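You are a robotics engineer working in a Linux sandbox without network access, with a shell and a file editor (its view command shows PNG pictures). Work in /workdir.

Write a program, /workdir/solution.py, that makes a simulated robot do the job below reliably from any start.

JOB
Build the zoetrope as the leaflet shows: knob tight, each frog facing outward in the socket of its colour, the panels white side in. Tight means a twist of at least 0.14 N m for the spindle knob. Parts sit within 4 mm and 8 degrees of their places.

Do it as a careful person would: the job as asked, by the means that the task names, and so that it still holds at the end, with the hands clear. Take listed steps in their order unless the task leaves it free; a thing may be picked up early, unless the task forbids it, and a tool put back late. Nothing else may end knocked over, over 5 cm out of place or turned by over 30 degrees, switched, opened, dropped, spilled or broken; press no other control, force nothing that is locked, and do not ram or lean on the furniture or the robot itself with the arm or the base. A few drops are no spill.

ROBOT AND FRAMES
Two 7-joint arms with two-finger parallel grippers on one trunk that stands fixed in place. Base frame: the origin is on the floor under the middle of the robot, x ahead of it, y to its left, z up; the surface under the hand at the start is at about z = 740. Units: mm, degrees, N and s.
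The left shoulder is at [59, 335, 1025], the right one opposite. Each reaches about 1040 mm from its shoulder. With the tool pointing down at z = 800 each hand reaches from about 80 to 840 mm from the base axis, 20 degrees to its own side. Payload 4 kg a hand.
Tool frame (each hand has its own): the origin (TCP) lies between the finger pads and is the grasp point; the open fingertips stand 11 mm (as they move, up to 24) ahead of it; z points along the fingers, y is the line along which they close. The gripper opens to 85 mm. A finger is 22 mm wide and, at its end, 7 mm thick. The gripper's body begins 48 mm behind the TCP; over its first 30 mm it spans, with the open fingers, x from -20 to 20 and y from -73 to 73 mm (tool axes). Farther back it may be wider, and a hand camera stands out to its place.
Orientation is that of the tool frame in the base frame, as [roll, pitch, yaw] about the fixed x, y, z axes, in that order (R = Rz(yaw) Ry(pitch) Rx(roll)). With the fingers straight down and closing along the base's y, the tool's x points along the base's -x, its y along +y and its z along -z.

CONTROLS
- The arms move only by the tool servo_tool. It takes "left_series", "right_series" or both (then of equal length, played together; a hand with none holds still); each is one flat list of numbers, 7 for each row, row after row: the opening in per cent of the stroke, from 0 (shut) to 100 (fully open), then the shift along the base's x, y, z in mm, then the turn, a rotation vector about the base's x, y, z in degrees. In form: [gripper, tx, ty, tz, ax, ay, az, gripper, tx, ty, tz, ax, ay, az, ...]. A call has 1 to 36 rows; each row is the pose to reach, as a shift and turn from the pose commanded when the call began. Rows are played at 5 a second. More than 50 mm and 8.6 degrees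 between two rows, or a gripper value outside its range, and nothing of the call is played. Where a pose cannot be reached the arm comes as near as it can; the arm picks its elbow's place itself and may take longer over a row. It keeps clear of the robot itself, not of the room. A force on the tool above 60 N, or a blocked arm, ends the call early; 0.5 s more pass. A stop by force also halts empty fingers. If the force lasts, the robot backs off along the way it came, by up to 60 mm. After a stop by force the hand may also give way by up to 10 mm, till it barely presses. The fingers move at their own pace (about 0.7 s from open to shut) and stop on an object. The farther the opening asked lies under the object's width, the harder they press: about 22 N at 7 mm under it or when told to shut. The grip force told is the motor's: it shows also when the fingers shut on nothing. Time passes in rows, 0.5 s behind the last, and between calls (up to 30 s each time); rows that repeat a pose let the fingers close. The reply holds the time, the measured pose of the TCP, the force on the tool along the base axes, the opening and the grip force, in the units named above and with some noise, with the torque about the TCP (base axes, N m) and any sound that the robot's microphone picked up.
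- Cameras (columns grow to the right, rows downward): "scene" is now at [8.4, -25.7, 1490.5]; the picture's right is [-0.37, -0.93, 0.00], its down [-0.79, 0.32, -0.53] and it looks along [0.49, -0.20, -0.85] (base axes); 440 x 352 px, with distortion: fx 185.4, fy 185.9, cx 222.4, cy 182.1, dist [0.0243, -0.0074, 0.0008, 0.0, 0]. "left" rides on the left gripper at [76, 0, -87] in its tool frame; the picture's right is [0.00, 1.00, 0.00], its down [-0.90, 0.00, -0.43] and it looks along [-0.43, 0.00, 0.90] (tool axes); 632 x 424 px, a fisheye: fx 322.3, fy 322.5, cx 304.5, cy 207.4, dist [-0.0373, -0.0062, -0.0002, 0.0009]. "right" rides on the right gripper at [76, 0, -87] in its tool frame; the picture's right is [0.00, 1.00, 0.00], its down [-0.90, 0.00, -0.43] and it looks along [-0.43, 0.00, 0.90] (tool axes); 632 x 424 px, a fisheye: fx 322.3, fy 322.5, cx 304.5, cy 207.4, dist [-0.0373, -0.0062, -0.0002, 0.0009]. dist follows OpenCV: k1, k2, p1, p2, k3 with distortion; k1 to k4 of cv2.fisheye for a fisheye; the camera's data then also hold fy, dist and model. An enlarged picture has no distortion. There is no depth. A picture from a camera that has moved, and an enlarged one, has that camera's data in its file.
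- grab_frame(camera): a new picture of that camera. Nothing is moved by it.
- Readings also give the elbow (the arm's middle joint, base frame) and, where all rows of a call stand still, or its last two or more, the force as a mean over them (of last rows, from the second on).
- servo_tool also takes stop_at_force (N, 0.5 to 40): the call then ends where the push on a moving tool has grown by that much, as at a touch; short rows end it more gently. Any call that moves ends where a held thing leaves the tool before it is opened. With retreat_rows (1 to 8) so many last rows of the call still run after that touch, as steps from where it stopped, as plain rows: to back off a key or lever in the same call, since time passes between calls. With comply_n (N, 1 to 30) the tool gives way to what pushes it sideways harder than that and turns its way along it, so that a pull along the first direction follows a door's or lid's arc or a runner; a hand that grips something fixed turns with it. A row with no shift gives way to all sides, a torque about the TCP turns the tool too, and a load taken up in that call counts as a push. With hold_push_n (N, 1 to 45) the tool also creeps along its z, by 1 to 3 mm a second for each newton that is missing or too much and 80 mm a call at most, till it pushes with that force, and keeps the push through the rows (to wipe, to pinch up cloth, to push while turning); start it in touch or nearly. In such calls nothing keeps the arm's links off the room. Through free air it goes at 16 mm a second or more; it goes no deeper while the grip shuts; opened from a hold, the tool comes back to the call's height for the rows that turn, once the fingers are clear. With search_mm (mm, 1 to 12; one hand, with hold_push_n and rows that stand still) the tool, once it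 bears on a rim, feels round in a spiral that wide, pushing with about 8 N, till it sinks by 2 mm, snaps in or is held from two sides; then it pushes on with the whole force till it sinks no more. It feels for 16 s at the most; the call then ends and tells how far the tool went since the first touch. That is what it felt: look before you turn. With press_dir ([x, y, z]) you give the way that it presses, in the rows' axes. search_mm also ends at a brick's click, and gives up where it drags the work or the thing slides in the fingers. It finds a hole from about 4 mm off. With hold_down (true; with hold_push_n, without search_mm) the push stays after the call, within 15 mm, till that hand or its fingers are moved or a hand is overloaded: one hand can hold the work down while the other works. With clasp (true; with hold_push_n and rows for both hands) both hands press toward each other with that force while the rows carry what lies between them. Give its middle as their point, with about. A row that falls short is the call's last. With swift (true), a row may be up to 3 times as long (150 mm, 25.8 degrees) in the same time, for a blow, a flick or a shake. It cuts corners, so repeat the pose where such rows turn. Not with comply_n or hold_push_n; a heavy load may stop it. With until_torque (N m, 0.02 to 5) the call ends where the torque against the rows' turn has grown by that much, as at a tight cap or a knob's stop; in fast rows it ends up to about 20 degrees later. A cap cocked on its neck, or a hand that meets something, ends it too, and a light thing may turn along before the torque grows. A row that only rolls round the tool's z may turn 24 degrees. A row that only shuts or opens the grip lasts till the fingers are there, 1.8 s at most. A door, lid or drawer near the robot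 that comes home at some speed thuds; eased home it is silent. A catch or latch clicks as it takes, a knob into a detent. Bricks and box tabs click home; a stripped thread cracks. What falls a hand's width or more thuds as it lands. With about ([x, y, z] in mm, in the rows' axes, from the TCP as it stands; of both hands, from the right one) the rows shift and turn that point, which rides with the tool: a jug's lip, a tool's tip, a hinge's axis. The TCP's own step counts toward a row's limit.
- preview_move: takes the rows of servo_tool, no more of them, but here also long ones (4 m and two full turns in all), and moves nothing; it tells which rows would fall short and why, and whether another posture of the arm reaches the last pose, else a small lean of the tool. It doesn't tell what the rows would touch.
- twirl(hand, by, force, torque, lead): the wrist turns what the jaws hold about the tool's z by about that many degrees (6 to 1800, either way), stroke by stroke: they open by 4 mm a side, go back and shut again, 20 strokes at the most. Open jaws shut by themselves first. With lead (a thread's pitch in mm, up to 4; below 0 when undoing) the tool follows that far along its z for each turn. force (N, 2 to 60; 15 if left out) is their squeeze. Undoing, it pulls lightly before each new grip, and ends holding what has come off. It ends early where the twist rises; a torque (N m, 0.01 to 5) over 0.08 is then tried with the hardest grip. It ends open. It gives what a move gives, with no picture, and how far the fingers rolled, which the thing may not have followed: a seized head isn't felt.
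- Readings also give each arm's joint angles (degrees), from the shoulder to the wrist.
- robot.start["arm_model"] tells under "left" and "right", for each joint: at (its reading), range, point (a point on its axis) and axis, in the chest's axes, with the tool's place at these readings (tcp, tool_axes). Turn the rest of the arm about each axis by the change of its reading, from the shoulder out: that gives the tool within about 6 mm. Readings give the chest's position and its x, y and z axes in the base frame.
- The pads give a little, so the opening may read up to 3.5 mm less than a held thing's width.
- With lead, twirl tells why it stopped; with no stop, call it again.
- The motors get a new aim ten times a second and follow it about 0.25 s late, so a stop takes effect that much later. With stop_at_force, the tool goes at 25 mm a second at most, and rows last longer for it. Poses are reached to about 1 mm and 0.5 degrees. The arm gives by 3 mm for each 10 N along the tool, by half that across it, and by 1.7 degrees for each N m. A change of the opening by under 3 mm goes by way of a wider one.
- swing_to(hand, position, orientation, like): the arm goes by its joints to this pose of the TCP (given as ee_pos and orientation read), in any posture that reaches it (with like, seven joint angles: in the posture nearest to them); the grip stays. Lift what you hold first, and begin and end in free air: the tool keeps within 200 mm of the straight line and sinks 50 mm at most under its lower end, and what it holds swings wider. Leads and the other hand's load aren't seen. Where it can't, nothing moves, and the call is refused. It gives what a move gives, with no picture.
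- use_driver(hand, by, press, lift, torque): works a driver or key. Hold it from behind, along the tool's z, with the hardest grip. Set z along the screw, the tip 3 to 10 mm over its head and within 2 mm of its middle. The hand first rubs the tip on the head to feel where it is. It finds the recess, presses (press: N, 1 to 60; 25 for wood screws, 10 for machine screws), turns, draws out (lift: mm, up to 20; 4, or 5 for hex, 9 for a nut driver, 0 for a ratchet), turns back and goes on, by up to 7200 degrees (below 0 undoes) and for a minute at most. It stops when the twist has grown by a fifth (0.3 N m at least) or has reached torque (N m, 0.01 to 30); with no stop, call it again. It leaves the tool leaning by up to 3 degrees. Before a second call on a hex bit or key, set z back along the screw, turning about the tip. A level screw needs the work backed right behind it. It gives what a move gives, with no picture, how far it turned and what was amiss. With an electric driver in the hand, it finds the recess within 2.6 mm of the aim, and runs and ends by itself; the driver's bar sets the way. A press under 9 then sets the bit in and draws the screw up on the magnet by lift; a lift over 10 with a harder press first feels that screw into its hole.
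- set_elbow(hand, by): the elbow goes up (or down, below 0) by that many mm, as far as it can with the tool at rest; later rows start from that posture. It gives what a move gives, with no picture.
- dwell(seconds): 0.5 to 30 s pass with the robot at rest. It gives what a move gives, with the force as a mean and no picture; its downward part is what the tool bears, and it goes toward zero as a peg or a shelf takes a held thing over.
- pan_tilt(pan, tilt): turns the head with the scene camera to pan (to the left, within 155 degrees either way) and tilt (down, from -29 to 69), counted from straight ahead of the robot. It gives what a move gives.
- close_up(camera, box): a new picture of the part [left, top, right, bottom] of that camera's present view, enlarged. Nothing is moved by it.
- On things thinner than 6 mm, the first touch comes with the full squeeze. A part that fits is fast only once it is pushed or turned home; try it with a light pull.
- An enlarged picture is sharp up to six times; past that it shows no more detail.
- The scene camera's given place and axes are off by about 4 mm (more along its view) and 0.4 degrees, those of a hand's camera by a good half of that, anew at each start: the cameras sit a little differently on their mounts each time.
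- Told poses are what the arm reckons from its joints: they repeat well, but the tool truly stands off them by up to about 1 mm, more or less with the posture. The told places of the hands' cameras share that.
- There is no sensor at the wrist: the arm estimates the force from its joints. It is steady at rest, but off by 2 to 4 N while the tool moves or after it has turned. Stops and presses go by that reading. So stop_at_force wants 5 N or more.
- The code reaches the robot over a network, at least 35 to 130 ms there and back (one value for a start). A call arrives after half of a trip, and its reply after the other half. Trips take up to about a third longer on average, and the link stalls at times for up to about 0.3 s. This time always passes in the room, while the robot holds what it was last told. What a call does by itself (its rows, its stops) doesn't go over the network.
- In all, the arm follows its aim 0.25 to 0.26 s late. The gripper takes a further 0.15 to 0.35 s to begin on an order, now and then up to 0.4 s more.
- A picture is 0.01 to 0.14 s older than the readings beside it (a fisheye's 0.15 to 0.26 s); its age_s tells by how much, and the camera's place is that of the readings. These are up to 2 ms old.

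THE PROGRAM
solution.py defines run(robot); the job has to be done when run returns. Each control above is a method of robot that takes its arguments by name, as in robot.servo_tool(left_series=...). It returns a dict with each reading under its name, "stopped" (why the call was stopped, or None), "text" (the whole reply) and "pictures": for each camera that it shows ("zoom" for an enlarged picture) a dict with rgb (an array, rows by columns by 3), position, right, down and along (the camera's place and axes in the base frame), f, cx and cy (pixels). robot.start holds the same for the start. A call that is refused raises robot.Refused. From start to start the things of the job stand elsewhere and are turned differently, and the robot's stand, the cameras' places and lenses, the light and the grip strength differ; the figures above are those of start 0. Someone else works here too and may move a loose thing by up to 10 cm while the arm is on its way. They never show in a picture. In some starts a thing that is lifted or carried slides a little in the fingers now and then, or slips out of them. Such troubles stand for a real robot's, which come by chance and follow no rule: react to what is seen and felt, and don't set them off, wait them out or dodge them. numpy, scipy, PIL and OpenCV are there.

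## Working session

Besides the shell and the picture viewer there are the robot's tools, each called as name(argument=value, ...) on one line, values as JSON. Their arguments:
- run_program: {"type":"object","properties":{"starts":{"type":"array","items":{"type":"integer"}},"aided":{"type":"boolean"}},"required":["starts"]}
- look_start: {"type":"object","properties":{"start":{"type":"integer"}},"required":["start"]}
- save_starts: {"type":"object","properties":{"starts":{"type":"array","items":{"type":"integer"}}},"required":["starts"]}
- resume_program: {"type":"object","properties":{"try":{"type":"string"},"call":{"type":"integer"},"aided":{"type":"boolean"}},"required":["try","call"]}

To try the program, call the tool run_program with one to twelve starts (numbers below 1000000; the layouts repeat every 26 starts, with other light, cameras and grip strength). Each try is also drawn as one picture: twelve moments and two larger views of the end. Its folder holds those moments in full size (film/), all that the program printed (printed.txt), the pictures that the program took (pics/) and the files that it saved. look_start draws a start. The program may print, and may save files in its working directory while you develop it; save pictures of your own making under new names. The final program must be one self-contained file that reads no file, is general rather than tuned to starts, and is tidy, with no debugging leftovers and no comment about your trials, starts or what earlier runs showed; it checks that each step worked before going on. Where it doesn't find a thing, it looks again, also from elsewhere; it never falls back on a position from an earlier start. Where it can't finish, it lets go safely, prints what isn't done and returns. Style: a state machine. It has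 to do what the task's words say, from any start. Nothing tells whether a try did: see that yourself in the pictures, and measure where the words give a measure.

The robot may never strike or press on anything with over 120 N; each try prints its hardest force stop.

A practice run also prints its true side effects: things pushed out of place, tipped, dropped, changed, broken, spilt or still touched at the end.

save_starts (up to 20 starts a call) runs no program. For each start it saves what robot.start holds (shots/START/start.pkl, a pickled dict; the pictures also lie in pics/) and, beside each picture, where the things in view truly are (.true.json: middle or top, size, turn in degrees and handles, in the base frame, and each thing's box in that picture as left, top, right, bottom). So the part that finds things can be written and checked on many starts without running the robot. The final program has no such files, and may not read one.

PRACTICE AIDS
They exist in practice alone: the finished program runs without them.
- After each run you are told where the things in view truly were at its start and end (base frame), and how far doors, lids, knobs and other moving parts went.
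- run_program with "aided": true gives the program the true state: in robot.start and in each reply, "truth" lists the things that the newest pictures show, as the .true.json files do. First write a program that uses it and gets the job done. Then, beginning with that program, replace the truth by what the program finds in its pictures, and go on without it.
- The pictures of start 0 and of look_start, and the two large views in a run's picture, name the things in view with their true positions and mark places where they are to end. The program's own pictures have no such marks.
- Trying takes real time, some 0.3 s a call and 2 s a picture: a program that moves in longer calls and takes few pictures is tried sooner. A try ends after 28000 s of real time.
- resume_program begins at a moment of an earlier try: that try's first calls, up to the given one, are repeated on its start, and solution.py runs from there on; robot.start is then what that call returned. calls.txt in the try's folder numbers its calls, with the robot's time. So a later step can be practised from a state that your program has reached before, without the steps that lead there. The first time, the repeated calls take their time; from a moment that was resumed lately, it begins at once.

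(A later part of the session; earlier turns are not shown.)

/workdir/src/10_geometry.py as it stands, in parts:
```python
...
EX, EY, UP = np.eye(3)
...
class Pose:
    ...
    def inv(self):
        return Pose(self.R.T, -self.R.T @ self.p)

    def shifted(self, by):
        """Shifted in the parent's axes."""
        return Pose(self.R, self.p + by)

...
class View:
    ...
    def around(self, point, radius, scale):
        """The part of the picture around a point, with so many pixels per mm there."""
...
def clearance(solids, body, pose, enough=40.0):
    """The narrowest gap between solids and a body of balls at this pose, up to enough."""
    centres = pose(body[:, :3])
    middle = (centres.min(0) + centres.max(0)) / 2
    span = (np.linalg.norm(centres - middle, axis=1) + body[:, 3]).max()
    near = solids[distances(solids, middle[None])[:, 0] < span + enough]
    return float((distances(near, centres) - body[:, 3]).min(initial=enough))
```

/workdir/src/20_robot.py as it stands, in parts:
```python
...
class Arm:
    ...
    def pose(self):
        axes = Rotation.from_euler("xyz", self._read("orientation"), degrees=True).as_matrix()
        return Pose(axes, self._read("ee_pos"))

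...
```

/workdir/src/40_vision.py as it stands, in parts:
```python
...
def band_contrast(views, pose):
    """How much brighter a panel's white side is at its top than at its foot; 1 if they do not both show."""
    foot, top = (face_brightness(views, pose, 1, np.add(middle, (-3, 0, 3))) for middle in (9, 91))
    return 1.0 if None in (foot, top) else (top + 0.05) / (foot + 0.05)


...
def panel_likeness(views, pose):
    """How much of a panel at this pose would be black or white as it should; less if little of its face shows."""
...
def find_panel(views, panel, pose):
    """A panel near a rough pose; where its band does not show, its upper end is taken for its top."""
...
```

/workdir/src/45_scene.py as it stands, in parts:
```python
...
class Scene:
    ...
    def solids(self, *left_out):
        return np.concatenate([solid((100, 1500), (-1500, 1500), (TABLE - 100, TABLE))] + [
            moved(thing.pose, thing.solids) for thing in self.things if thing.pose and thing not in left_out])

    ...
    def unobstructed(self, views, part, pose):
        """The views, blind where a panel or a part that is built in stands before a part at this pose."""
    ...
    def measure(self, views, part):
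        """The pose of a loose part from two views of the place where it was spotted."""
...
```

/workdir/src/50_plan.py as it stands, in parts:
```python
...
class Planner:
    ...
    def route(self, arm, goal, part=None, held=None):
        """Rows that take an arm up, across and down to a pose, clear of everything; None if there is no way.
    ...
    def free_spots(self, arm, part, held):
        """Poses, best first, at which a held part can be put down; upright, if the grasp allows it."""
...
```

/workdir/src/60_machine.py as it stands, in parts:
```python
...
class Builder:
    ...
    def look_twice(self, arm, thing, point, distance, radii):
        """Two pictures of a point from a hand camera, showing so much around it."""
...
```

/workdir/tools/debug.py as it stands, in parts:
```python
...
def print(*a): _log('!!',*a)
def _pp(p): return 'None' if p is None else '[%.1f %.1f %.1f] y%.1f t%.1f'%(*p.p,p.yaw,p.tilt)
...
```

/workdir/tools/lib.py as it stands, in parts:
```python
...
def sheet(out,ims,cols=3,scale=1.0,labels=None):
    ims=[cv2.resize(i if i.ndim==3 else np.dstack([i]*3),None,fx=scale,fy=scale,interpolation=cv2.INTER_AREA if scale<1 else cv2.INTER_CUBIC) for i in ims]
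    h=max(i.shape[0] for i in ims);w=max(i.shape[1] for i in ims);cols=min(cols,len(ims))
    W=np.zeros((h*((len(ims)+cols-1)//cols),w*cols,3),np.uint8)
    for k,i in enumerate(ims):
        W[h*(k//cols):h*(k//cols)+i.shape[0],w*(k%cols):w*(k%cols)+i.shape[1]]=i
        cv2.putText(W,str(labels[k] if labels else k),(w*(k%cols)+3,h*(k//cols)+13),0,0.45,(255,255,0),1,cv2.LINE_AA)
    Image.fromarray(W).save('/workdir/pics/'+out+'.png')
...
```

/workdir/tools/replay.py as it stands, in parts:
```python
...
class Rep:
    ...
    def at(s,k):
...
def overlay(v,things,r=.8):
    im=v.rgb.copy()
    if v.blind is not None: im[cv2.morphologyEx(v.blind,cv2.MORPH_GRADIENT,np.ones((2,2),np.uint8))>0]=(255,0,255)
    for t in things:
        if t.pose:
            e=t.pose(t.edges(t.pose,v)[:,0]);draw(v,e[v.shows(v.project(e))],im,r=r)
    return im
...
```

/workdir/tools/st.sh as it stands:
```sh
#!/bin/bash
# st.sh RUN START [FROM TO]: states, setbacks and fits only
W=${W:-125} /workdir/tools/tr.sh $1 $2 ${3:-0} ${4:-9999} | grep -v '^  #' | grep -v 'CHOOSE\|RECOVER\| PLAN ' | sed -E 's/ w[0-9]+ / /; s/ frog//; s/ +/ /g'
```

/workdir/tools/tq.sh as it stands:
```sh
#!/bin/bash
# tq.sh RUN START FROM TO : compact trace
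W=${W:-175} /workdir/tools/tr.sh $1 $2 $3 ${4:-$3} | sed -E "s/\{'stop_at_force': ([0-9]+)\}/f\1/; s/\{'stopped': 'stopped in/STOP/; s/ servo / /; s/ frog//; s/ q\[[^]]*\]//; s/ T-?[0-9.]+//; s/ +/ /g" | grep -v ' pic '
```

View /workdir/pics/a.png

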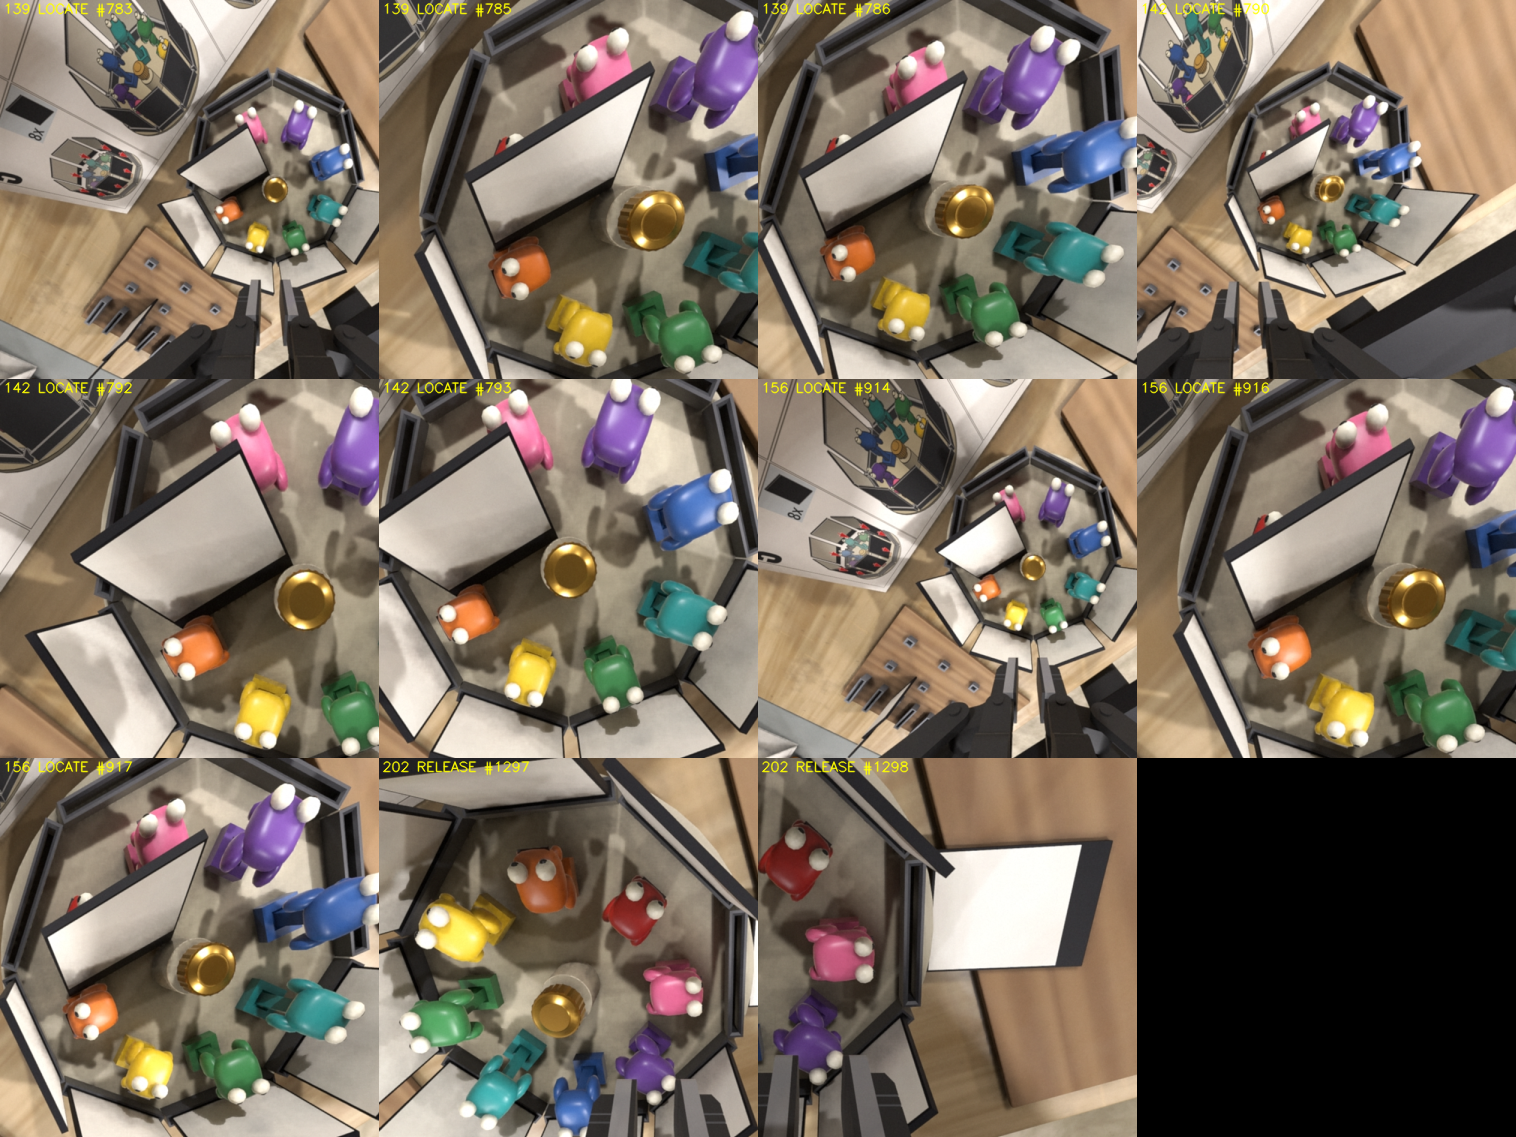

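```bash
cd /workdir; tools/st.sh 25 100 195 204 | cut -c1-170 | grep -v "^ platter"; tools/tq.sh 25 100 201 202 | cut -c1-170 | head -30; grep -n "^class Panel" -A85 src/30_parts.py
```

```text
== 195 LOCATE panel 2 left t2868.0 [581.8 -139.5 778.5] y73.9 t24.7 m0.62 
 refit m0.87 d[-0.4 -0.2 0. ] r[-0. 0. 0.1] tip [-0.4 -0.2 0. ]
 refit m0.24 d[0. 0.1 0. ] r[-0.3 -0.1 0.7] tip [-0.1 0.5 0. ]
 refit m0.49 d[-3. -3.8 3. ] r[ -1.4 -22.8 -2.5] tip [-38.5 -0.9 -4.2]
== 197 PICK panel 2 left t2904.8 [568.0 -187.5 882.6] y73.9 t155.0 m0.63 c39.3 stNone spin0.0
 refit m0.74 d[-1. -0.4 0. ] r[-0. 0.2 0.2] tip [-1.2 -0.3 -0.1]
== 198 OFFER panel 2 left t2930.2 [568.7 -186.4 882.7] y73.7 t155.1 m0.63 
 refit m0.53 d[-1.1 -0.7 1.2] r[-0.6 0.1 0.1] tip [-0.9 0.2 1.2]
 refit m0.56 d[-0.7 -0.9 1.2] r[ 0.5 0.7 -0.1] tip [ 0.5 -1.7 1.2]
== 199 TAKE_OVER panel 2 left t2947.5 [539.5 100.3 898.8] y116.9 t44.3 m0.63 
 refit m0.28 d[-0.2 0.6 0.5] r[-0.2 -0.3 -0.1] tip [-0.6 0.8 0.8]
 refit m0.54 d[ 3. 1. -1.3] r[-4.8 -7.4 -6. ] tip [-12.2 5.8 4.9]
== 200 CARRY panel 2 right t2963.8 [529.2 91.7 894.0] y116.2 t38.5 m0.63 
 refit m0.88 d[-0.4 0.8 0. ] r[-0. -0. 0.5] tip [-0.4 0.8 0. ]
 refit m0.39 d[ 0.2 -0. 12.7] r[-0.2 3. -0.4] tip [ 4.9 0.3 12.5]
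 refit m0.45 d[ 2.1 3. -2.4] r[ 1.8 7.7 -0.5] tip [14.4 0.1 -3.3]
 refit m0.93 d[-0.1 0. 0. ] r[-0. -0. 0.] tip [-0.1 0. 0. ]
 refit m0.39 d[ 0. -0. 0.9] r[-0.1 -0.2 -0. ] tip [-0.3 0.1 0.9]
 refit m0.64 d[ 2.3 0.9 -0.8] r[-1.7 -1.5 -4.8] tip [-0. 3.7 -0.9]
== 201 INSERT panel 2 right t2984.2 [508.5 -235.1 809.1] y75.0 t2.1 m0.63 c0.0 st7 spin0.0
== 202 RELEASE panel 2 right t2991.5 [516.1 -213.9 774.6] y70.7 t0.3 m0.63 
 refit m0.98 d[-0.1 -0.4 -0. ] r[-0. 0. -0.1] tip [-0.1 -0.4 -0. ]
 refit m0.31 d[ 2.9 -0.1 1.4] r[ 0.3 -0.2 3.4] tip [ 2.5 -0.6 1.4]
 refit m0.35 d[ 1.1 -3.3 -8.1] r[ 5.3 -1.9 4.7] tip [ -1.6 -12. -8.6]
!! release: the panel 2 is not seen in its seat
!! Not done: panel 2.
== 201 INSERT panel 2 right t2984.2 w5013 [508.5 -235.1 809.1] y75.0 t2.1 m0.63 c0.0 st7 spin0.0
 #1291 t2985.2 r [515.6,-212.1,913.6] [-177.9,1.6,-24.5] F[0.0,-0.4,-0.2] w4.0 f7 
 #1292 t2986.1 r [515.4,-211.1,910.6] [-178.4,1.6,-25.0] F[-1.4,1.7,0.1] w4.0 f7 
 #1293 t2991.5 r [514.6,-212.6,890.5] [-178.3,1.6,-24.5] F[0.4,-1.6,0.9] w4.0 f7 STOP row 24 (right h
== 202 RELEASE panel 2 right t2991.5 w5021 [516.1 -213.9 774.6] y70.7 t0.3 m0.63 
 #1294 t2993.3 r [514.9,-211.6,889.5] [-177.9,1.7,-24.4] F[1.4,-2.3,-1.2] w12.8 
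 #1295 t2995.0 r [515.1,-214.4,939.5] [-177.8,1.7,-24.5] F[-0.2,0.0,-0.9] w12.8 {'heard': 'thud'}
 #1296 t2996.6 r [531.4,-166.6,939.1] [-177.9,1.8,-24.4] F[1.2,-2.4,-1.9] w12.8 
 refit m0.98 d[-0.1 -0.4 -0. ] r[-0. 0. -0.1] tip [-0.1 -0.4 -0. ]
 platter [552.0 -113.3 771.8] y-64.6 t0.0 d [-0.1 -0.4 -0. ] -0.1
 refit m0.31 d[ 2.9 -0.1 1.4] r[ 0.3 -0.2 3.4] tip [ 2.5 -0.6 1.4]
 refit m0.35 d[ 1.1 -3.3 -8.1] r[ 5.3 -1.9 4.7] tip [ -1.6 -12. -8.6]
!! release: the panel 2 is not seen in its seat
265:class Panel(Part):
266-    """A panel whose white side, with a black band at its foot, looks along its x."""
267-
268-    HALF, HEIGHT, BAND, DARK = 38.0, 100.0, 17.0, 0.55
269-    middle, handle = UP * 50, UP * 92
270-    size, travel, sidestep, sure = 72.0, 16.0, -20.0, 0.5
271-    CORNERS = np.array([(0, -HALF, 0), (0, HALF, 0), (0, HALF, HEIGHT), (0, -HALF, HEIGHT)])
272-    lines = placed(Pose(turn(90 * EY), middle), rectangle(HEIGHT / 2, HALF, 0, 8, 8))
273-    WHITE = placed(Pose(turn(90 * EY), UP * 58), rectangle(41, 37, 2, 16, 16))
274-    clouds = [block((-2, 2), (-HALF, HALF), (0, HEIGHT))]
275-    solids = solid((-2, 2), (-HALF, HALF), (0, HEIGHT))
276-    body = balls((0, 0), (-HALF, HALF), (0, HEIGHT), 5.0)
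277-
278-    def __init__(self, number):
279-        self.name = f"panel {number + 1}"
280-        self.rack_pose = None
281-
282-    def sunk(self, pose):
283-        """Up to what height a slot may hide it."""
284-        return self.travel if pose.tilt < 15 and pose.p[2] < TABLE + Foot.COLLAR + Platter.RIM else -np.inf
285-
286-    def profile(self, eye):
287-        """The corners that show, in their order, from a point in its plane; none from any other point."""
288-        if abs(unit(eye - self.middle)[0]) > 0.1:
289-            return []
290-        corners = self.CORNERS[np.argsort(np.cross(unit(self.CORNERS - eye), self.middle - eye)[:, 0])]
291-        return corners[((eye - corners) * (corners - self.middle) > 0).any(1)]
292-
293-    def edges(self, pose, view):
294-        """Seen edge on, its corners count much. Seen from the front, the white outshines its thin black frame."""
295-        eye = pose.inv()(view.pose.p)
296-        facing, outline = unit(eye - self.middle)[0], silhouette(self.clouds, pose, view, 3.0)
297-        white = self.WHITE[self.WHITE[:, 0, 2] > (0 if facing > 0.55 else self.BAND + 1 if facing > 0.1 else np.inf)]
298-        edges = np.concatenate([white, outline[(outline[:, 0, 2] < self.BAND) | (facing < 0.55)]]
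299-                               + [segment(corner - EX, corner + EX, 16) for corner in self.profile(eye)])
300-        return edges[edges[:, 0, 2] > self.sunk(pose)]
301-
302-    def grasps(self):
303-        return [pinch(self.handle, yaw, pitch, 13, 20, 4, pitch / 4, 2) for yaw in (90, 270) for pitch in (0, 12, 24)]
304-
305-    @staticmethod
306-    def upended(pose):
307-        return pose.swung(180 * EX, Panel.middle)
308-
309-    def from_other_end(self, grasps):
310-        return [grasp._replace(tool=self.upended(Pose()) @ grasp.tool) for grasp in grasps]
311-
312-    def spare_grasps(self):
313-        across = [pinch(UP * z, yaw, pitch, depth, STROKE, 2 * self.HALF, (z - 50) / 8 + (8 - depth) / 2, 4.5, 8 - depth)
314-                  for z in (50, 65, 80, 93) for yaw in (0, 180) for pitch in range(-135, 136, 15) for depth in (8, 3, -1.5)]
315-        pinches = [pinch((0, self.HALF * np.sin(np.radians(yaw)) * side, z), yaw, side * pitch, 20, 22, 4, 0, 2)
316-                   for yaw in (90, 270) for side in (-1, 1) for z, pitch in ((65, 90), (100, 45))]
317-        found = [grasp for grasp in across + pinches if grasp.tool.inv()(self.CORNERS)[:, 2].min() > -35]
318-        return found + self.from_other_end(found)
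319-
320-    def rough_grasps(self):
321-        return []
322-
323-
324-def finger_boxes(opening):
325-    """The fingers in the tool frame, as spans along x, y and z and the size of balls to fill them."""
326-    tip, inner = tip_ahead(opening), opening / 2
327-    return [(xs, sorted(side * np.array(ys)), zs, radius) for side in (-1, 1) for xs, ys, zs, radius in (
328-        ((-11, 11), (inner, inner + 6.5), (tip - 37.5, tip), 3.25),
329-        ((-8, 8), (inner + 4, inner + 13.5), (tip - 45, tip - 7), 4.75),
330-        ((-19, 19), (inner + 2, inner + 32), (-75, tip - 41), 9))]
331-
332-
333-def jaw_boxes(opening):
334-    """The fingers and the gripper's body."""
335-    return finger_boxes(opening) + [
336-        ((-20, 20), (-46, 46), (-100, -48), 13), ((-20, 20), (-73, 73), (-100, -68), 13),
337-        ((-55, -30), (-17, 17), (-122, -80), 12), ((-38, 38), (-38, 38), (-175, -97), 25)]
338-
339-
340-def gripper_boxes(opening):
341-    """The fingers, the gripper's body, the camera and the wrist."""
342-    return jaw_boxes(opening) + [((63, 97), (-17, 17), (-117, -83), 12), ((30, 80), (-45, 45), (-175, -128), 20),
343-                                 ((-48, 48), (-48, 48), (-370, -150), 48)]
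344-
345-
346-@functools.lru_cache(None)
347-def gripper_body(opening):
348-    return np.concatenate([balls(*box) for box in gripper_boxes(opening)])
349-
350-
```

```bash
cd /workdir/tools; cat replay.py | head -120
```

```text
"""replay.py RUN START SNAP : reruns one state offline on the recorded replies"""
from lib import *
import lib
exec(compile(open('/workdir/tools/debug.py').read(),'debug','exec'),lib.__dict__)
from lib import *
from lib import _restore,_snap,_pp,_Builder
Arm.follow_real=Arm.follow
def _follow(a,rows,again=True):
    r=a.rig.robot
    while r.n+1<len(r.rec) and r.rec[r.n+1][0] in("servo_tool","preview_move") and "stop_at_force" not in r.rec[r.n+1][1]:
        r.n+=1
        if r.rec[r.n][0]=="servo_tool": a.rig.reading.update(r.rec[r.n][2])
Arm.follow=_follow;Arm.can_follow=lambda *a:True
def _grip(a,o): a.opening=min(o,STROKE);_follow(a,[])
Arm.grip=_grip
class End(Exception): pass
class Rep:
    class Refused(Exception): pass
    def __init__(s,run,start):
        s.key=(run,start);s.dir='/workdir/runs/%03d_start%d'%(run,start);D=pickle.load(open(s.dir+'/rec.pkl','rb'));s.rec,s.snaps,s.events=D['rec'],D['snaps'],D['events'];s.n=0;s.start=s.full(0);s.t=0;s.t0=0;s.views=[]
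    def full(s,n):
        r=dict(s.rec[n][2]);r['pictures']={c:{**p,'rgb':np.array(Image.open('%s/pics/%03d_%s.png'%(s.dir,s.picno(n),c)).convert('RGB'))} for c,p in r['pictures'].items() if n==0 or s.rec[n][0] in('close_up','grab_frame')};return r
    def picno(s,n):
        if n==0: return 0
        if not hasattr(s,'map'):
            s.map={}
            for c in('zoom','left','right','scene'):
                fs=sorted(int(os.path.basename(f).split('_')[0]) for f in glob.glob(s.dir+'/pics/*_%s.png'%c));fs=[f for f in fs if f]
                s.map.update(zip([i for i,x in enumerate(s.rec) if i and isinstance(x[2],dict) and c in x[2]['pictures']],fs))
        return s.map[n]
    def __getattr__(s,name):
        if name.startswith('_') or name=='map': raise AttributeError
        def g(**k):
            if name=='swing_to' and s.rec[s.n+1][0]!=name: return {}
            if name=='preview_move' and (s.n+1>=len(s.rec) or s.rec[s.n+1][0]!=name): return dict(text='ok')
            while s.n+1<len(s.rec) and s.rec[s.n+1][0]!=name and s.rec[s.n+1][0]=='preview_move': s.n+=1
            if s.n+1>=len(s.rec) or s.rec[s.n+1][0]!=name: raise End(name)
            s.n+=1
            if isinstance(s.rec[s.n][2],str): raise s.Refused(s.rec[s.n][2])
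            return s.full(s.n)
        return g
    def at(s,k):
        s.n=0;b=Builder(s);name,n,sn=s.snaps[k];_restore(b,sn);s.n=n
        if 'casts' not in sn:
            for a in b.arms: a.camera.cast=pickle.load(open('/tmp/cast.pkl','rb')).get(s.key+(a.side,),a.camera.cast)
        for x in s.rec[1:n+1]:
            if x[0] not in('close_up','grab_frame','preview_move') and isinstance(x[2],dict): b.rig.reading.update(x[2])
        h=[i for i in range(1,n+1) if s.rec[i][0]=='grab_frame' and s.rec[i][1]['camera']=='scene']
        if h: b.rig.head.lens=View(s.full(h[-1])['pictures']['scene'])
        s.views=[]
        for c in [b.rig.head]+[a.camera for a in b.arms]:
            def z(p,c=c): v=Camera.zoom(c,p);s.views.append(v);return v
            c.zoom=z
        return b,State[name]
    def step(s,k):
        b,st=s.at(k)
        try: r=b.step(st)
        except End as e: r='end at '+str(e)
        return b,r
def overlay(v,things,r=.8):
    im=v.rgb.copy()
    if v.blind is not None: im[cv2.morphologyEx(v.blind,cv2.MORPH_GRADIENT,np.ones((2,2),np.uint8))>0]=(255,0,255)
    for t in things:
        if t.pose:
            e=t.pose(t.edges(t.pose,v)[:,0]);draw(v,e[v.shows(v.project(e))],im,r=r)
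    return im
from builtins import print
if __name__=='__main__':
    R=Rep(int(sys.argv[1]),int(sys.argv[2]));ims=[];lb=[]
    for k in sys.argv[3:]:
        b,r=R.step(int(k));print(k,R.snaps[int(k)][0],'->',r,_pp(b.part.pose) if b.part else '')
        for v in R.views[-6:]: ims.append(overlay(v,[b.part,b.scene.platter] if b.part else b.scene.things));lb.append(k+' '+R.snaps[int(k)][0])
    if ims: sheet('a',ims,3,.8,lb)
```

```bash
cd /workdir/tools; cat > /tmp/e.py <<'E'
from replay import *; import lib; from lib import _pp,_U; lib._log=lambda *a:None
import time
R=Rep(25,100); ims=[]; lb=[]
for k in (139,142,156,195):
    b,st=R.at(k); p=b.part; p0=p.pose
    views=b.look_twice(b.arm,p,p.place,200+p.size/2,(p.size/2+115,p.size+15))
    t=time.time(); f=b.scene.measure(views,p); print(k,'start',_pp(p0),'fit',_pp(f.pose),round(f.merit,2),round(time.time()-t,1))
    clear=b.scene.unobstructed(views,p,p0)
    g=find_panel(clear,p,p0); print('   find_panel',_pp(g.pose),round(g.merit,2),'like',panel_likeness(views,g.pose),panel_likeness(clear,g.pose),'clear',clearance(b.scene.solids(p),p.body,g.pose),'band',band_contrast(views,g.pose), [round(v.pale) for v in views])
    p.pose=f.pose
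    for v in clear:
        w=v.around(p.place,85,3.0); ims.append(overlay(w,[p])); lb.append(str(k))
sheet('a',ims,4,.75,lb)
E
PYTHONPATH=$PYTHONPATH:. python3 /tmp/e.py
```

```text
139 start [579.7 -83.5 777.4] y163.8 t25.2 fit [584.3 -84.6 778.7] y164.2 t22.0 0.51 13.4
   find_panel [584.3 -84.6 775.4] y164.2 t22.0 0.6 like 0.920497541851617 0.920497541851617 clear -6.844501890585434 band 2.5432406802122904 [164, 143]
142 start [584.0 -84.7 772.9] y164.1 t19.7 fit [578.9 -84.0 779.4] y163.9 t25.3 0.59 12.4
   find_panel [620.0 -95.4 879.5] y164.0 t159.0 0.71 like 0.8305666639336224 0.8305666639336224 clear -4.669457605491905 band 0.4934533532772392 [161, 176]
156 start [579.9 -83.8 777.6] y163.5 t25.1 fit [579.3 -84.4 779.3] y163.8 t25.2 0.7 8.9
   find_panel [579.3 -84.5 776.5] y163.8 t25.2 0.78 like 0.9461496041861046 0.9461496041861046 clear -5.362876252883833 band 11.671750001036628 [164, 140]
195 start [581.8 -139.5 778.5] y73.9 t24.7 fit [581.5 -140.5 778.6] y73.9 t24.8 0.66 9.7
   find_panel [581.5 -140.5 777.6] y74.0 t24.8 0.89 like 0.859352355901897 0.8801496103003976 clear -5.464494896269116 band 12.175326734834487 [137, 123]
```

View /workdir/pics/a.png

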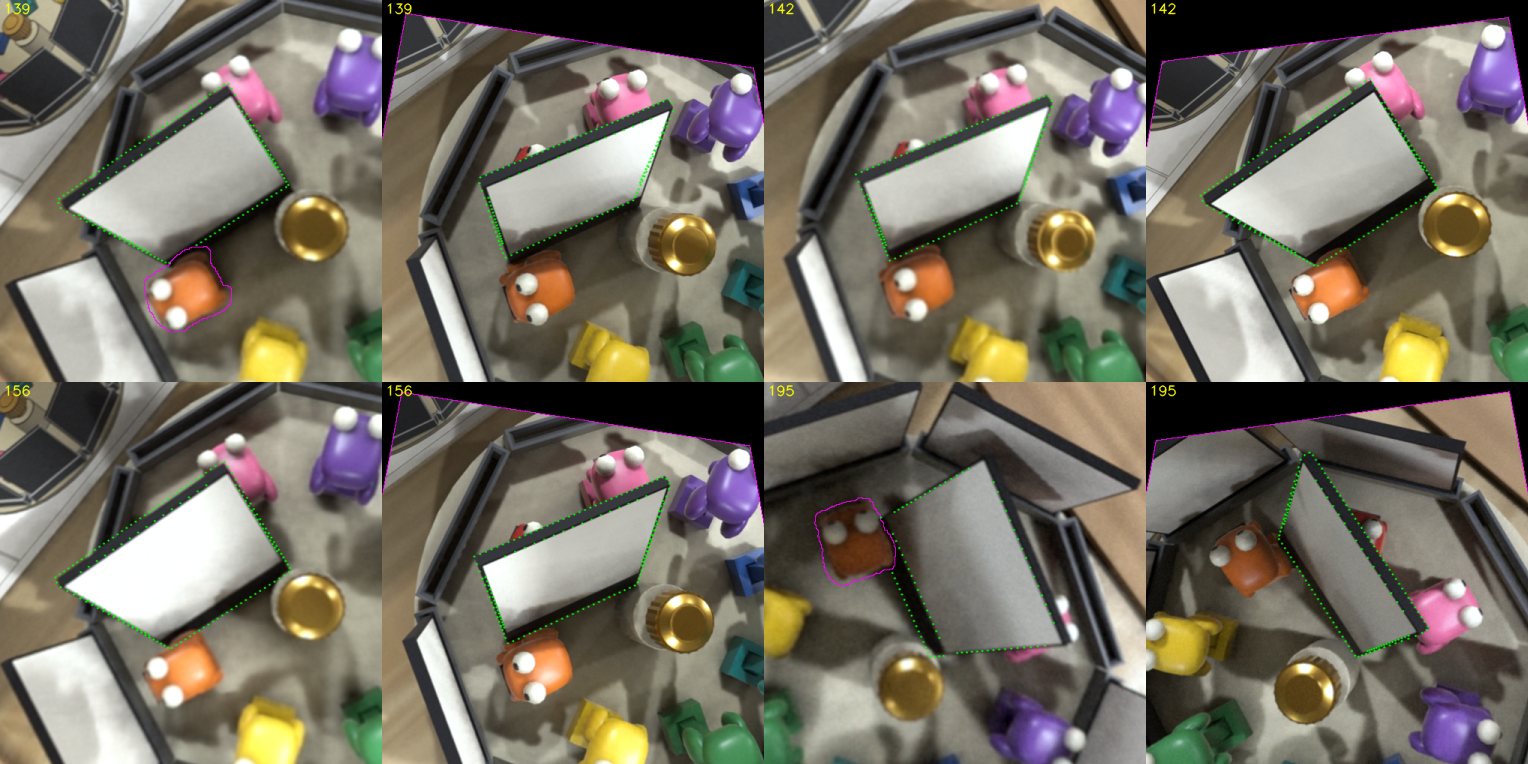

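```bash
cd /workdir/tools; sed -n 1,75p ../src/30_parts.py; cat > /tmp/e.py <<'E'
from replay import *; import lib; from lib import _pp,_U; lib._log=lambda *a:None
R=Rep(25,90)
for k in (207,215):
    b,st=R.at(k); p=b.part; a=b.arm
    p.pose=a.pose@b.held
    print(_pp(a.pose),_pp(b.held),a.parked,a.joints)
    sp=b.planner.free_spots(a,p,b.held); print([_pp(s) for s in sp])
    for s in sp:
        t=s@b.held.inv(); r=b.planner.route(a,t.shifted(UP*40),p,b.held); print(_pp(t),r and len(r))
E
PYTHONPATH=$PYTHONPATH:. python3 /tmp/e.py; ./tq.sh 25 90 207 208 | cut -c1-200 | head -20
```

```text
# --------------------------------------------------------------------------
# The things on the table, each in its own frame: origin under its middle, z up
# --------------------------------------------------------------------------

TABLE, BOARD = 740.0, 11.0
STATIONS = [Pose.upright((0, 0, 0), 45 * k) for k in range(8)]

Grasp = namedtuple("Grasp", "tool opening width cost leeway probe")


def pinch(point, yaw, pitch, depth, opening, width, cost=0.0, leeway=4.5, probe=0.0):
    """A grasp whose fingertips reach past a point by this depth and shut to this width, within the leeway.

    Before they shut, the fingers feel on by probe for what the part lies on.
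    """
    axes = fingers_down(yaw, pitch)
    tool = Pose(axes, np.add(point, axes[:, 2] * (depth - tip_ahead(width))))
    return Grasp(tool, opening, width, cost, leeway, probe)


def flanks(radius, low, high, bearing, count):
    """The two sides of an upright cylinder seen from this bearing."""
    return np.concatenate([segment(level(bearing + side) * radius + UP * low,
                                   level(bearing + side) * radius + UP * high, count) for side in (90, -90)])


class Thing:
    """Something with a pose (None while unknown), edges to fit and solids to keep clear of."""

    name = ""
    pose = None
    lines = solids = None

    def edges(self, pose, view):
        return self.lines


class Board(Thing):
    name = "platter's board"
    lines = rectangle(153, 139, BOARD, 16, 16)
    solids = solid((-153, 153), (-139, 139), (-20, BOARD))


class Rack(Thing):
    """The board with the panels' row of slots along its x and eight small holders beside them."""

    name = "rack"
    SLOTS = [Pose(p=(38 * (k - 3.5), 0, BOARD)) for k in range(8)]
    HOLDERS = [Pose(p=(x, y, BOARD)) for x in (-111, -37, 37, 111) for y in (-100, -175)]
    lines = np.concatenate([placed(Pose(p=-87.5 * EY), Board.lines)]
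                           + [placed(holder, rectangle(8, 8, 12, 2, 2)) for holder in HOLDERS]
                           + [segment(slot((0, y, 55)), slot((0, y, 100)), 3) for slot in SLOTS for y in (-38, 38)])
    solids = np.concatenate([moved(Pose(p=-87.5 * EY), Board.solids)]
                            + [solid((-8, 8), (-8, 8), (0, 12), frame=holder) for holder in HOLDERS]
                            + [solid((-6, 6), (-42, 42), (0, 14), frame=slot) for slot in SLOTS])


class Leaflet(Thing):
    """A tent card; the origin is the middle of its front edge."""

    name = "leaflet"
    PAPER = (1.01, 1.0, 0.96)
    FACE = Pose(turn(-60 * EY)) @ Pose(p=151 * EX)
    CLOUD = FACE(block(np.linspace(-155, 155, 9), np.linspace(-215, 215, 13), [0]))
    lines = placed(FACE, rectangle(151, 210.5, 0, 14, 18))
    solids = np.concatenate([solid((-151, 151), (-211, 211), (-40, 0), frame=FACE),
                             solid((140, 305), (-211, 211), (0, 262))])


class Foot(Thing):
    name = "foot"
    RADIUS, COLLAR, SPINDLE = 87.0, 32.0, 82.0
    COLLAR_CLOUD = np.concatenate([arc(26, 20, 16)[:, 0], arc(26, COLLAR, 16)[:, 0]])
    lines = np.concatenate([arc(RADIUS, 15, 36, 0, 220), arc(RADIUS, 3, 14, 180, 100), arc(22.7, COLLAR, 16)])
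    solids = np.concatenate([post(RADIUS, 0, 15), post(65, 0, 22), post(23, 0, COLLAR), post(4, 0, SPINDLE)])
[540.1 75.2 943.5] y89.8 t119.8 [-46.6 -0.0 25.6] y0.0 t105.1 False [-33.3  56.4 -55.4  97.4 -26.4  40.3 -73.4]
[]
[539.7 74.8 942.8] y90.0 t120.1 [-46.6 -0.0 25.6] y0.0 t105.1 False [-33.2  56.  -55.3  97.8 -26.7  39.8 -73.3]
[]
== 207 SET_ASIDE panel 1 left t2057.1 w3390 [539.8 30.0 971.4] y-90.1 t135.1 m0.95 
 #1010 t2060.9 r [269.9,-550.2,1110.2] [-180.0,0.2,-44.9] F[0.6,-0.3,1.3] w19.9 
!! set_aside: the left arm finds no way
== 208 RECOVER panel 1 left t2060.9 w3401 [540.0 29.8 971.2] y-90.1 t135.1 m0.95 
 #1011 t2064.5 l [540.1,75.2,943.5] [179.9,60.2,89.8] F[0.6,0.3,0.6] w76.1 
```

```bash
cd /workdir; cat src/20_robot.py
```

```text
# --------------------------------------------------------------------------
# The robot: arms, grippers and cameras
# --------------------------------------------------------------------------

SIDES = ("left", "right")
STROKE = 85.0
PACE = 36.0
LENS = np.array([76.0, 0.0, -87.0])


class Setback(Exception):
    """A step did not work; the state machine looks again and repeats it."""


class NoWay(Setback):
    """An arm cannot get to where it is wanted; it has not moved."""


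def fingers_down(yaw, pitch=0.0):
    """Tool axes with the camera side at this heading; pitch lowers the camera side."""
    return turn(UP * yaw) @ np.diag([1.0, -1.0, -1.0]) @ turn(-EY * pitch)


def backed(tool, distance):
    """A tool pose drawn back along the fingers."""
    return tool.shifted(-distance * tool.R[:, 2])


def tip_ahead(width):
    """How far the fingertips stand ahead of the TCP at this opening."""
    return np.sqrt(57.15 ** 2 - (width / 2 - 5) ** 2) - 32.4


def eased(count):
    """Fractions of a move for so many rows, gentle at both ends."""
    t = np.arange(1, count + 1) / count
    return t if count < 4 else t - 0.35 * np.sin(2 * np.pi * t) / (2 * np.pi)


class Camera:
    """One of the three cameras, with the corrections found for its mount and its colour cast."""

    WIDEST = np.array([1.5, 1.0])

    def __init__(self, rig, name):
        self.rig, self.name = rig, name
        self.error, self.cast = Pose(), np.ones(3)
        self.lens = View(rig.robot.start["pictures"][name]) if name in rig.robot.start["pictures"] else self.frame()

    def frame(self):
        self.lens = View(self.rig.robot.grab_frame(camera=self.name)["pictures"][self.name], self.error, self.cast)
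        return self.lens

    def balance(self, view, points, colour=(1.0, 1.0, 1.0)):
        """Finds the colour cast from how one of its views shows points of a known colour."""
        pixels = view.project(points)
        seen = view.sample(pixels[view.shows(pixels)])
        seen = seen[(seen.max(1) < 245) & (seen.min(1) > 25)]
        if len(seen) > 20:
            self.cast = np.clip(self.cast * np.median(seen / seen[:, 1:2], 0) / colour, (0.9, 1, 0.7), (1.35, 1, 1.1))

    def zoom(self, points):
        """A close-up that shows these points, blind where the gripper is."""
        arm, lens = self.rig.arms.get(self.name), self.lens
        if arm:
            lens.told = arm.pose @ arm.mount
        lens.pose = lens.told @ self.error
        ahead = lens.pose.inv()(points)
        flat = np.clip(ahead[:, :2] / np.maximum(ahead[:, 2:], 1.0), -self.WIDEST, self.WIDEST)
        corners = np.sort(lens.project(lens.pose(block(*zip(flat.min(0), flat.max(0)), [1]))), 0)
        box = np.r_[np.clip(corners[1] - 2, 0, lens.size - 20), np.clip(corners[2] + 2, 20, lens.size)]
        box[2:] = np.maximum(box[2:], box[:2] + 20)
        reply = self.rig.robot.close_up(camera=self.name, box=[int(round(b)) for b in box])
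        view = View(reply["pictures"]["zoom"], self.error, self.cast)
        return view.without(arm.clouds) if arm else view


class Arm:
    """One arm: its readings, its reach and its moves."""

    def __init__(self, rig, side):
        self.rig, self.side = rig, side
        self.sign = 1.0 if side == "left" else -1.0
        model = rig.robot.start["arm_model"][side]
        joints = np.array(model["point"])
        self.shoulder = np.r_[joints[0, :2], joints[1, 2]] + rig.reading["chest position"]
        self.upper, self.fore = norm(joints[3] - joints[1]), norm(joints[5] - joints[3])
        self.hand = norm(model["tcp"] - joints[5])
        self.park = Pose(fingers_down(45 * self.sign), (270, 550 * self.sign, 1110))
        self.opening = min(STROKE, self.width)
        self.camera = Camera(rig, side)
        self.mount = self.pose.inv() @ self.camera.lens.told

    def _read(self, name):
        return np.array(self.rig.reading[f"{self.side}_{name}"], float)

    @property
    def pose(self):
        axes = Rotation.from_euler("xyz", self._read("orientation"), degrees=True).as_matrix()
        return Pose(axes, self._read("ee_pos"))

    @property
    def width(self):
        return float(self._read("grip_width"))

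    @property
    def joints(self):
        return self._read("joint angles")

    @property
    def clouds(self):
        """The convex pieces of the gripper, without its camera."""
        return [self.pose(block(*(np.linspace(*span, 5) for span in box[:3]))) for box in jaw_boxes(self.width)]

    def steady_torque(self, count):
        """The torque about the vertical, as the mean of so many readings."""
        return np.mean([self.rig.call("dwell", seconds=0.5)[f"{self.side}_torque"][2] for _ in range(count)])

    # Kinematics, with the elbow straight up and the links' small sideways offsets left out.

    def posture(self, pose):
        """The joint angles for a pose, and how much farther the arm could stretch."""
        wrist = pose.p - self.hand * pose.R[:, 2] - self.shoulder
        upper, fore = self.upper, self.fore
        bend = np.arccos(np.clip((wrist @ wrist - upper ** 2 - fore ** 2) / (2 * upper * fore), -1, 1))
        lean = angle_between(UP, wrist) - heading([upper + fore * np.cos(bend), fore * np.sin(bend)])
        hand = (turn(UP * heading(wrist)) @ turn(EY * (lean + np.degrees(bend)))).T @ pose.R
        joints = [-self.sign * heading(wrist), lean, 0.0, np.degrees(bend), self.sign * heading(hand[:, 2]),
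                  angle_between(UP, hand[:, 2]), -self.sign * heading(hand[2])]
        return np.array(joints), upper + fore - norm(wrist)

    def room(self, *poses, winding=True):
        """How far, in about degrees, the arm stays from its limits at these poses; below 0 they are out of reach."""
        rooms = []
        for pose in poses:
            q, stretch = self.posture(pose)
            rooms += [120 - abs(q[1]), 142 - q[3], (150 - abs(q[4])) / 2, 113 - q[5], q[5] - 12, (stretch - 4) / 2]
            if winding:
                rooms.append((168 - abs(q[6])) / 2)
        return min(rooms)

    def leg(self, start, end, pace=PACE, wrist=None):
        """The rows of a straight move. Given the last joint's angle, it turns the way that keeps it in range."""
        lean = angle_between(start.R[:, 2], end.R[:, 2]) * unit(np.cross(start.R[:, 2], end.R[:, 2]))
        roll = turn_vector((turn(lean) @ start.R).T @ end.R)[2]

        def at(t):
            return Pose(turn(lean * t) @ start.R @ turn(UP * roll * t), start.p + t * (end.p - start.p))

        if wrist is not None:
            for t in np.linspace(0, 1, 9):
                wrist += wrap(self.posture(at(t))[0][6] - wrist)
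            if abs(wrist) > 180:
                roll -= 360 * np.sign(wrist) * self.sign
        count = int(np.ceil(max(norm(end.p - start.p) / pace, np.hypot(norm(lean), roll) / 6.2, 1)))
        return [at(t) for t in eased(count)]

    # Moves.

    def _series(self, rows, origin):
        series, last = [], np.zeros(3)
        for pose in rows:
            short = turn_vector(pose.R @ origin.R.T)
            last = min(short, short - 360 * unit(short), key=lambda vector: norm(vector - last))
            series += [100 * self.opening / STROKE, *(pose.p - origin.p), *last]
        return {f"{self.side}_series": [float(value) for value in series]}

    def way_home(self):
        """Rows that lead up, over everything on the table, to the parking place."""
        x, y, z = self.pose.p
        high = Pose(self.pose.R, (min(x, 430.0), y, max(z, 1080.0)))
        return self.leg(self.pose, high) + self.leg(high, self.park, wrist=self.joints[6])

    def can_follow(self, rows, onward):
        """Asks the robot whether it can go through these rows from where it is, and on through some more poses."""
        some = [rows[int(k)] for k in np.linspace(0, len(rows) - 1, min(len(rows), 24))] + onward
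        try:
            reply = self.rig.robot.preview_move(**self._series(some, self.pose))
        except self.rig.robot.Refused:
            return False
        return "fall short" not in reply["text"]

    def play(self, rows, origin=None, **options):
        """One servo call through these rows; origin is the pose taken as commanded now."""
        return self.rig.call("servo_tool", **self._series(rows, origin or self.pose), **options)

    def follow(self, rows, again=True):
        """Goes through free air and comes to rest at the last row."""
        origin, waiting = self.pose, rows + rows[-1:]
        while waiting:
            batch = list(itertools.takewhile(lambda pose: origin.gap(pose)[1] < 165, waiting[:36]))
            stopped = self.play(batch, origin)["stopped"]
            if stopped:
                raise Setback(f"the {self.side} arm {stopped}")
            origin, waiting = batch[-1], waiting[len(batch):]
        distance, angle = self.pose.gap(origin)
        if distance > 2.5 or angle > 1.5:
            if not again or norm(self._read("contact_force")) > 10:
                raise Setback(f"the {self.side} arm fell short by {distance:.0f} mm and {angle:.0f} degrees")
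            self.follow(self.leg(self.pose, origin), again=False)

    def move(self, target, pace=PACE):
        self.follow(self.leg(self.pose, target, pace))

    def feel(self, target, force, step=2.0):
        """Goes straight toward a pose until it touches something; tells whether it did."""
        return bool(self.play(self.leg(self.pose, target, step)[:36], stop_at_force=force)["stopped"])

    def grip(self, opening):
        self.opening = min(opening, STROKE)
        self.play([self.pose] * 4)

    def swing(self, target):
        """Goes by the joints to a pose, and into the posture that the kinematics above describe."""
        self.rig.call("swing_to", hand=self.side, position=target.p.tolist(), like=self.posture(target)[0].tolist(),
                      orientation=Rotation.from_matrix(target.R).as_euler("xyz", degrees=True).tolist())

    @property
    def drift(self):
        """How far the shoulder or the wrist has slipped toward its mirrored posture."""
        return 180.0 if self.joints[5] < 0 else abs(self.joints[0] - self.posture(self.pose)[0][0])

    @property
    def parked(self):
        return self.pose.gap(self.park)[0] < 10


class Rig:
    """The robot with its latest readings."""

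    def __init__(self, robot):
        self.robot = robot
        self.reading = dict(robot.start)
        self.arms = {}
        for side in SIDES:
            self.arms[side] = Arm(self, side)
        self.head = Camera(self, "scene")

    def call(self, control, **arguments):
        reply = getattr(self.robot, control)(**arguments)
        self.reading.update(reply)
        return reply

    def other(self, arm):
        return self.arms["left" if arm.side == "right" else "right"]
```

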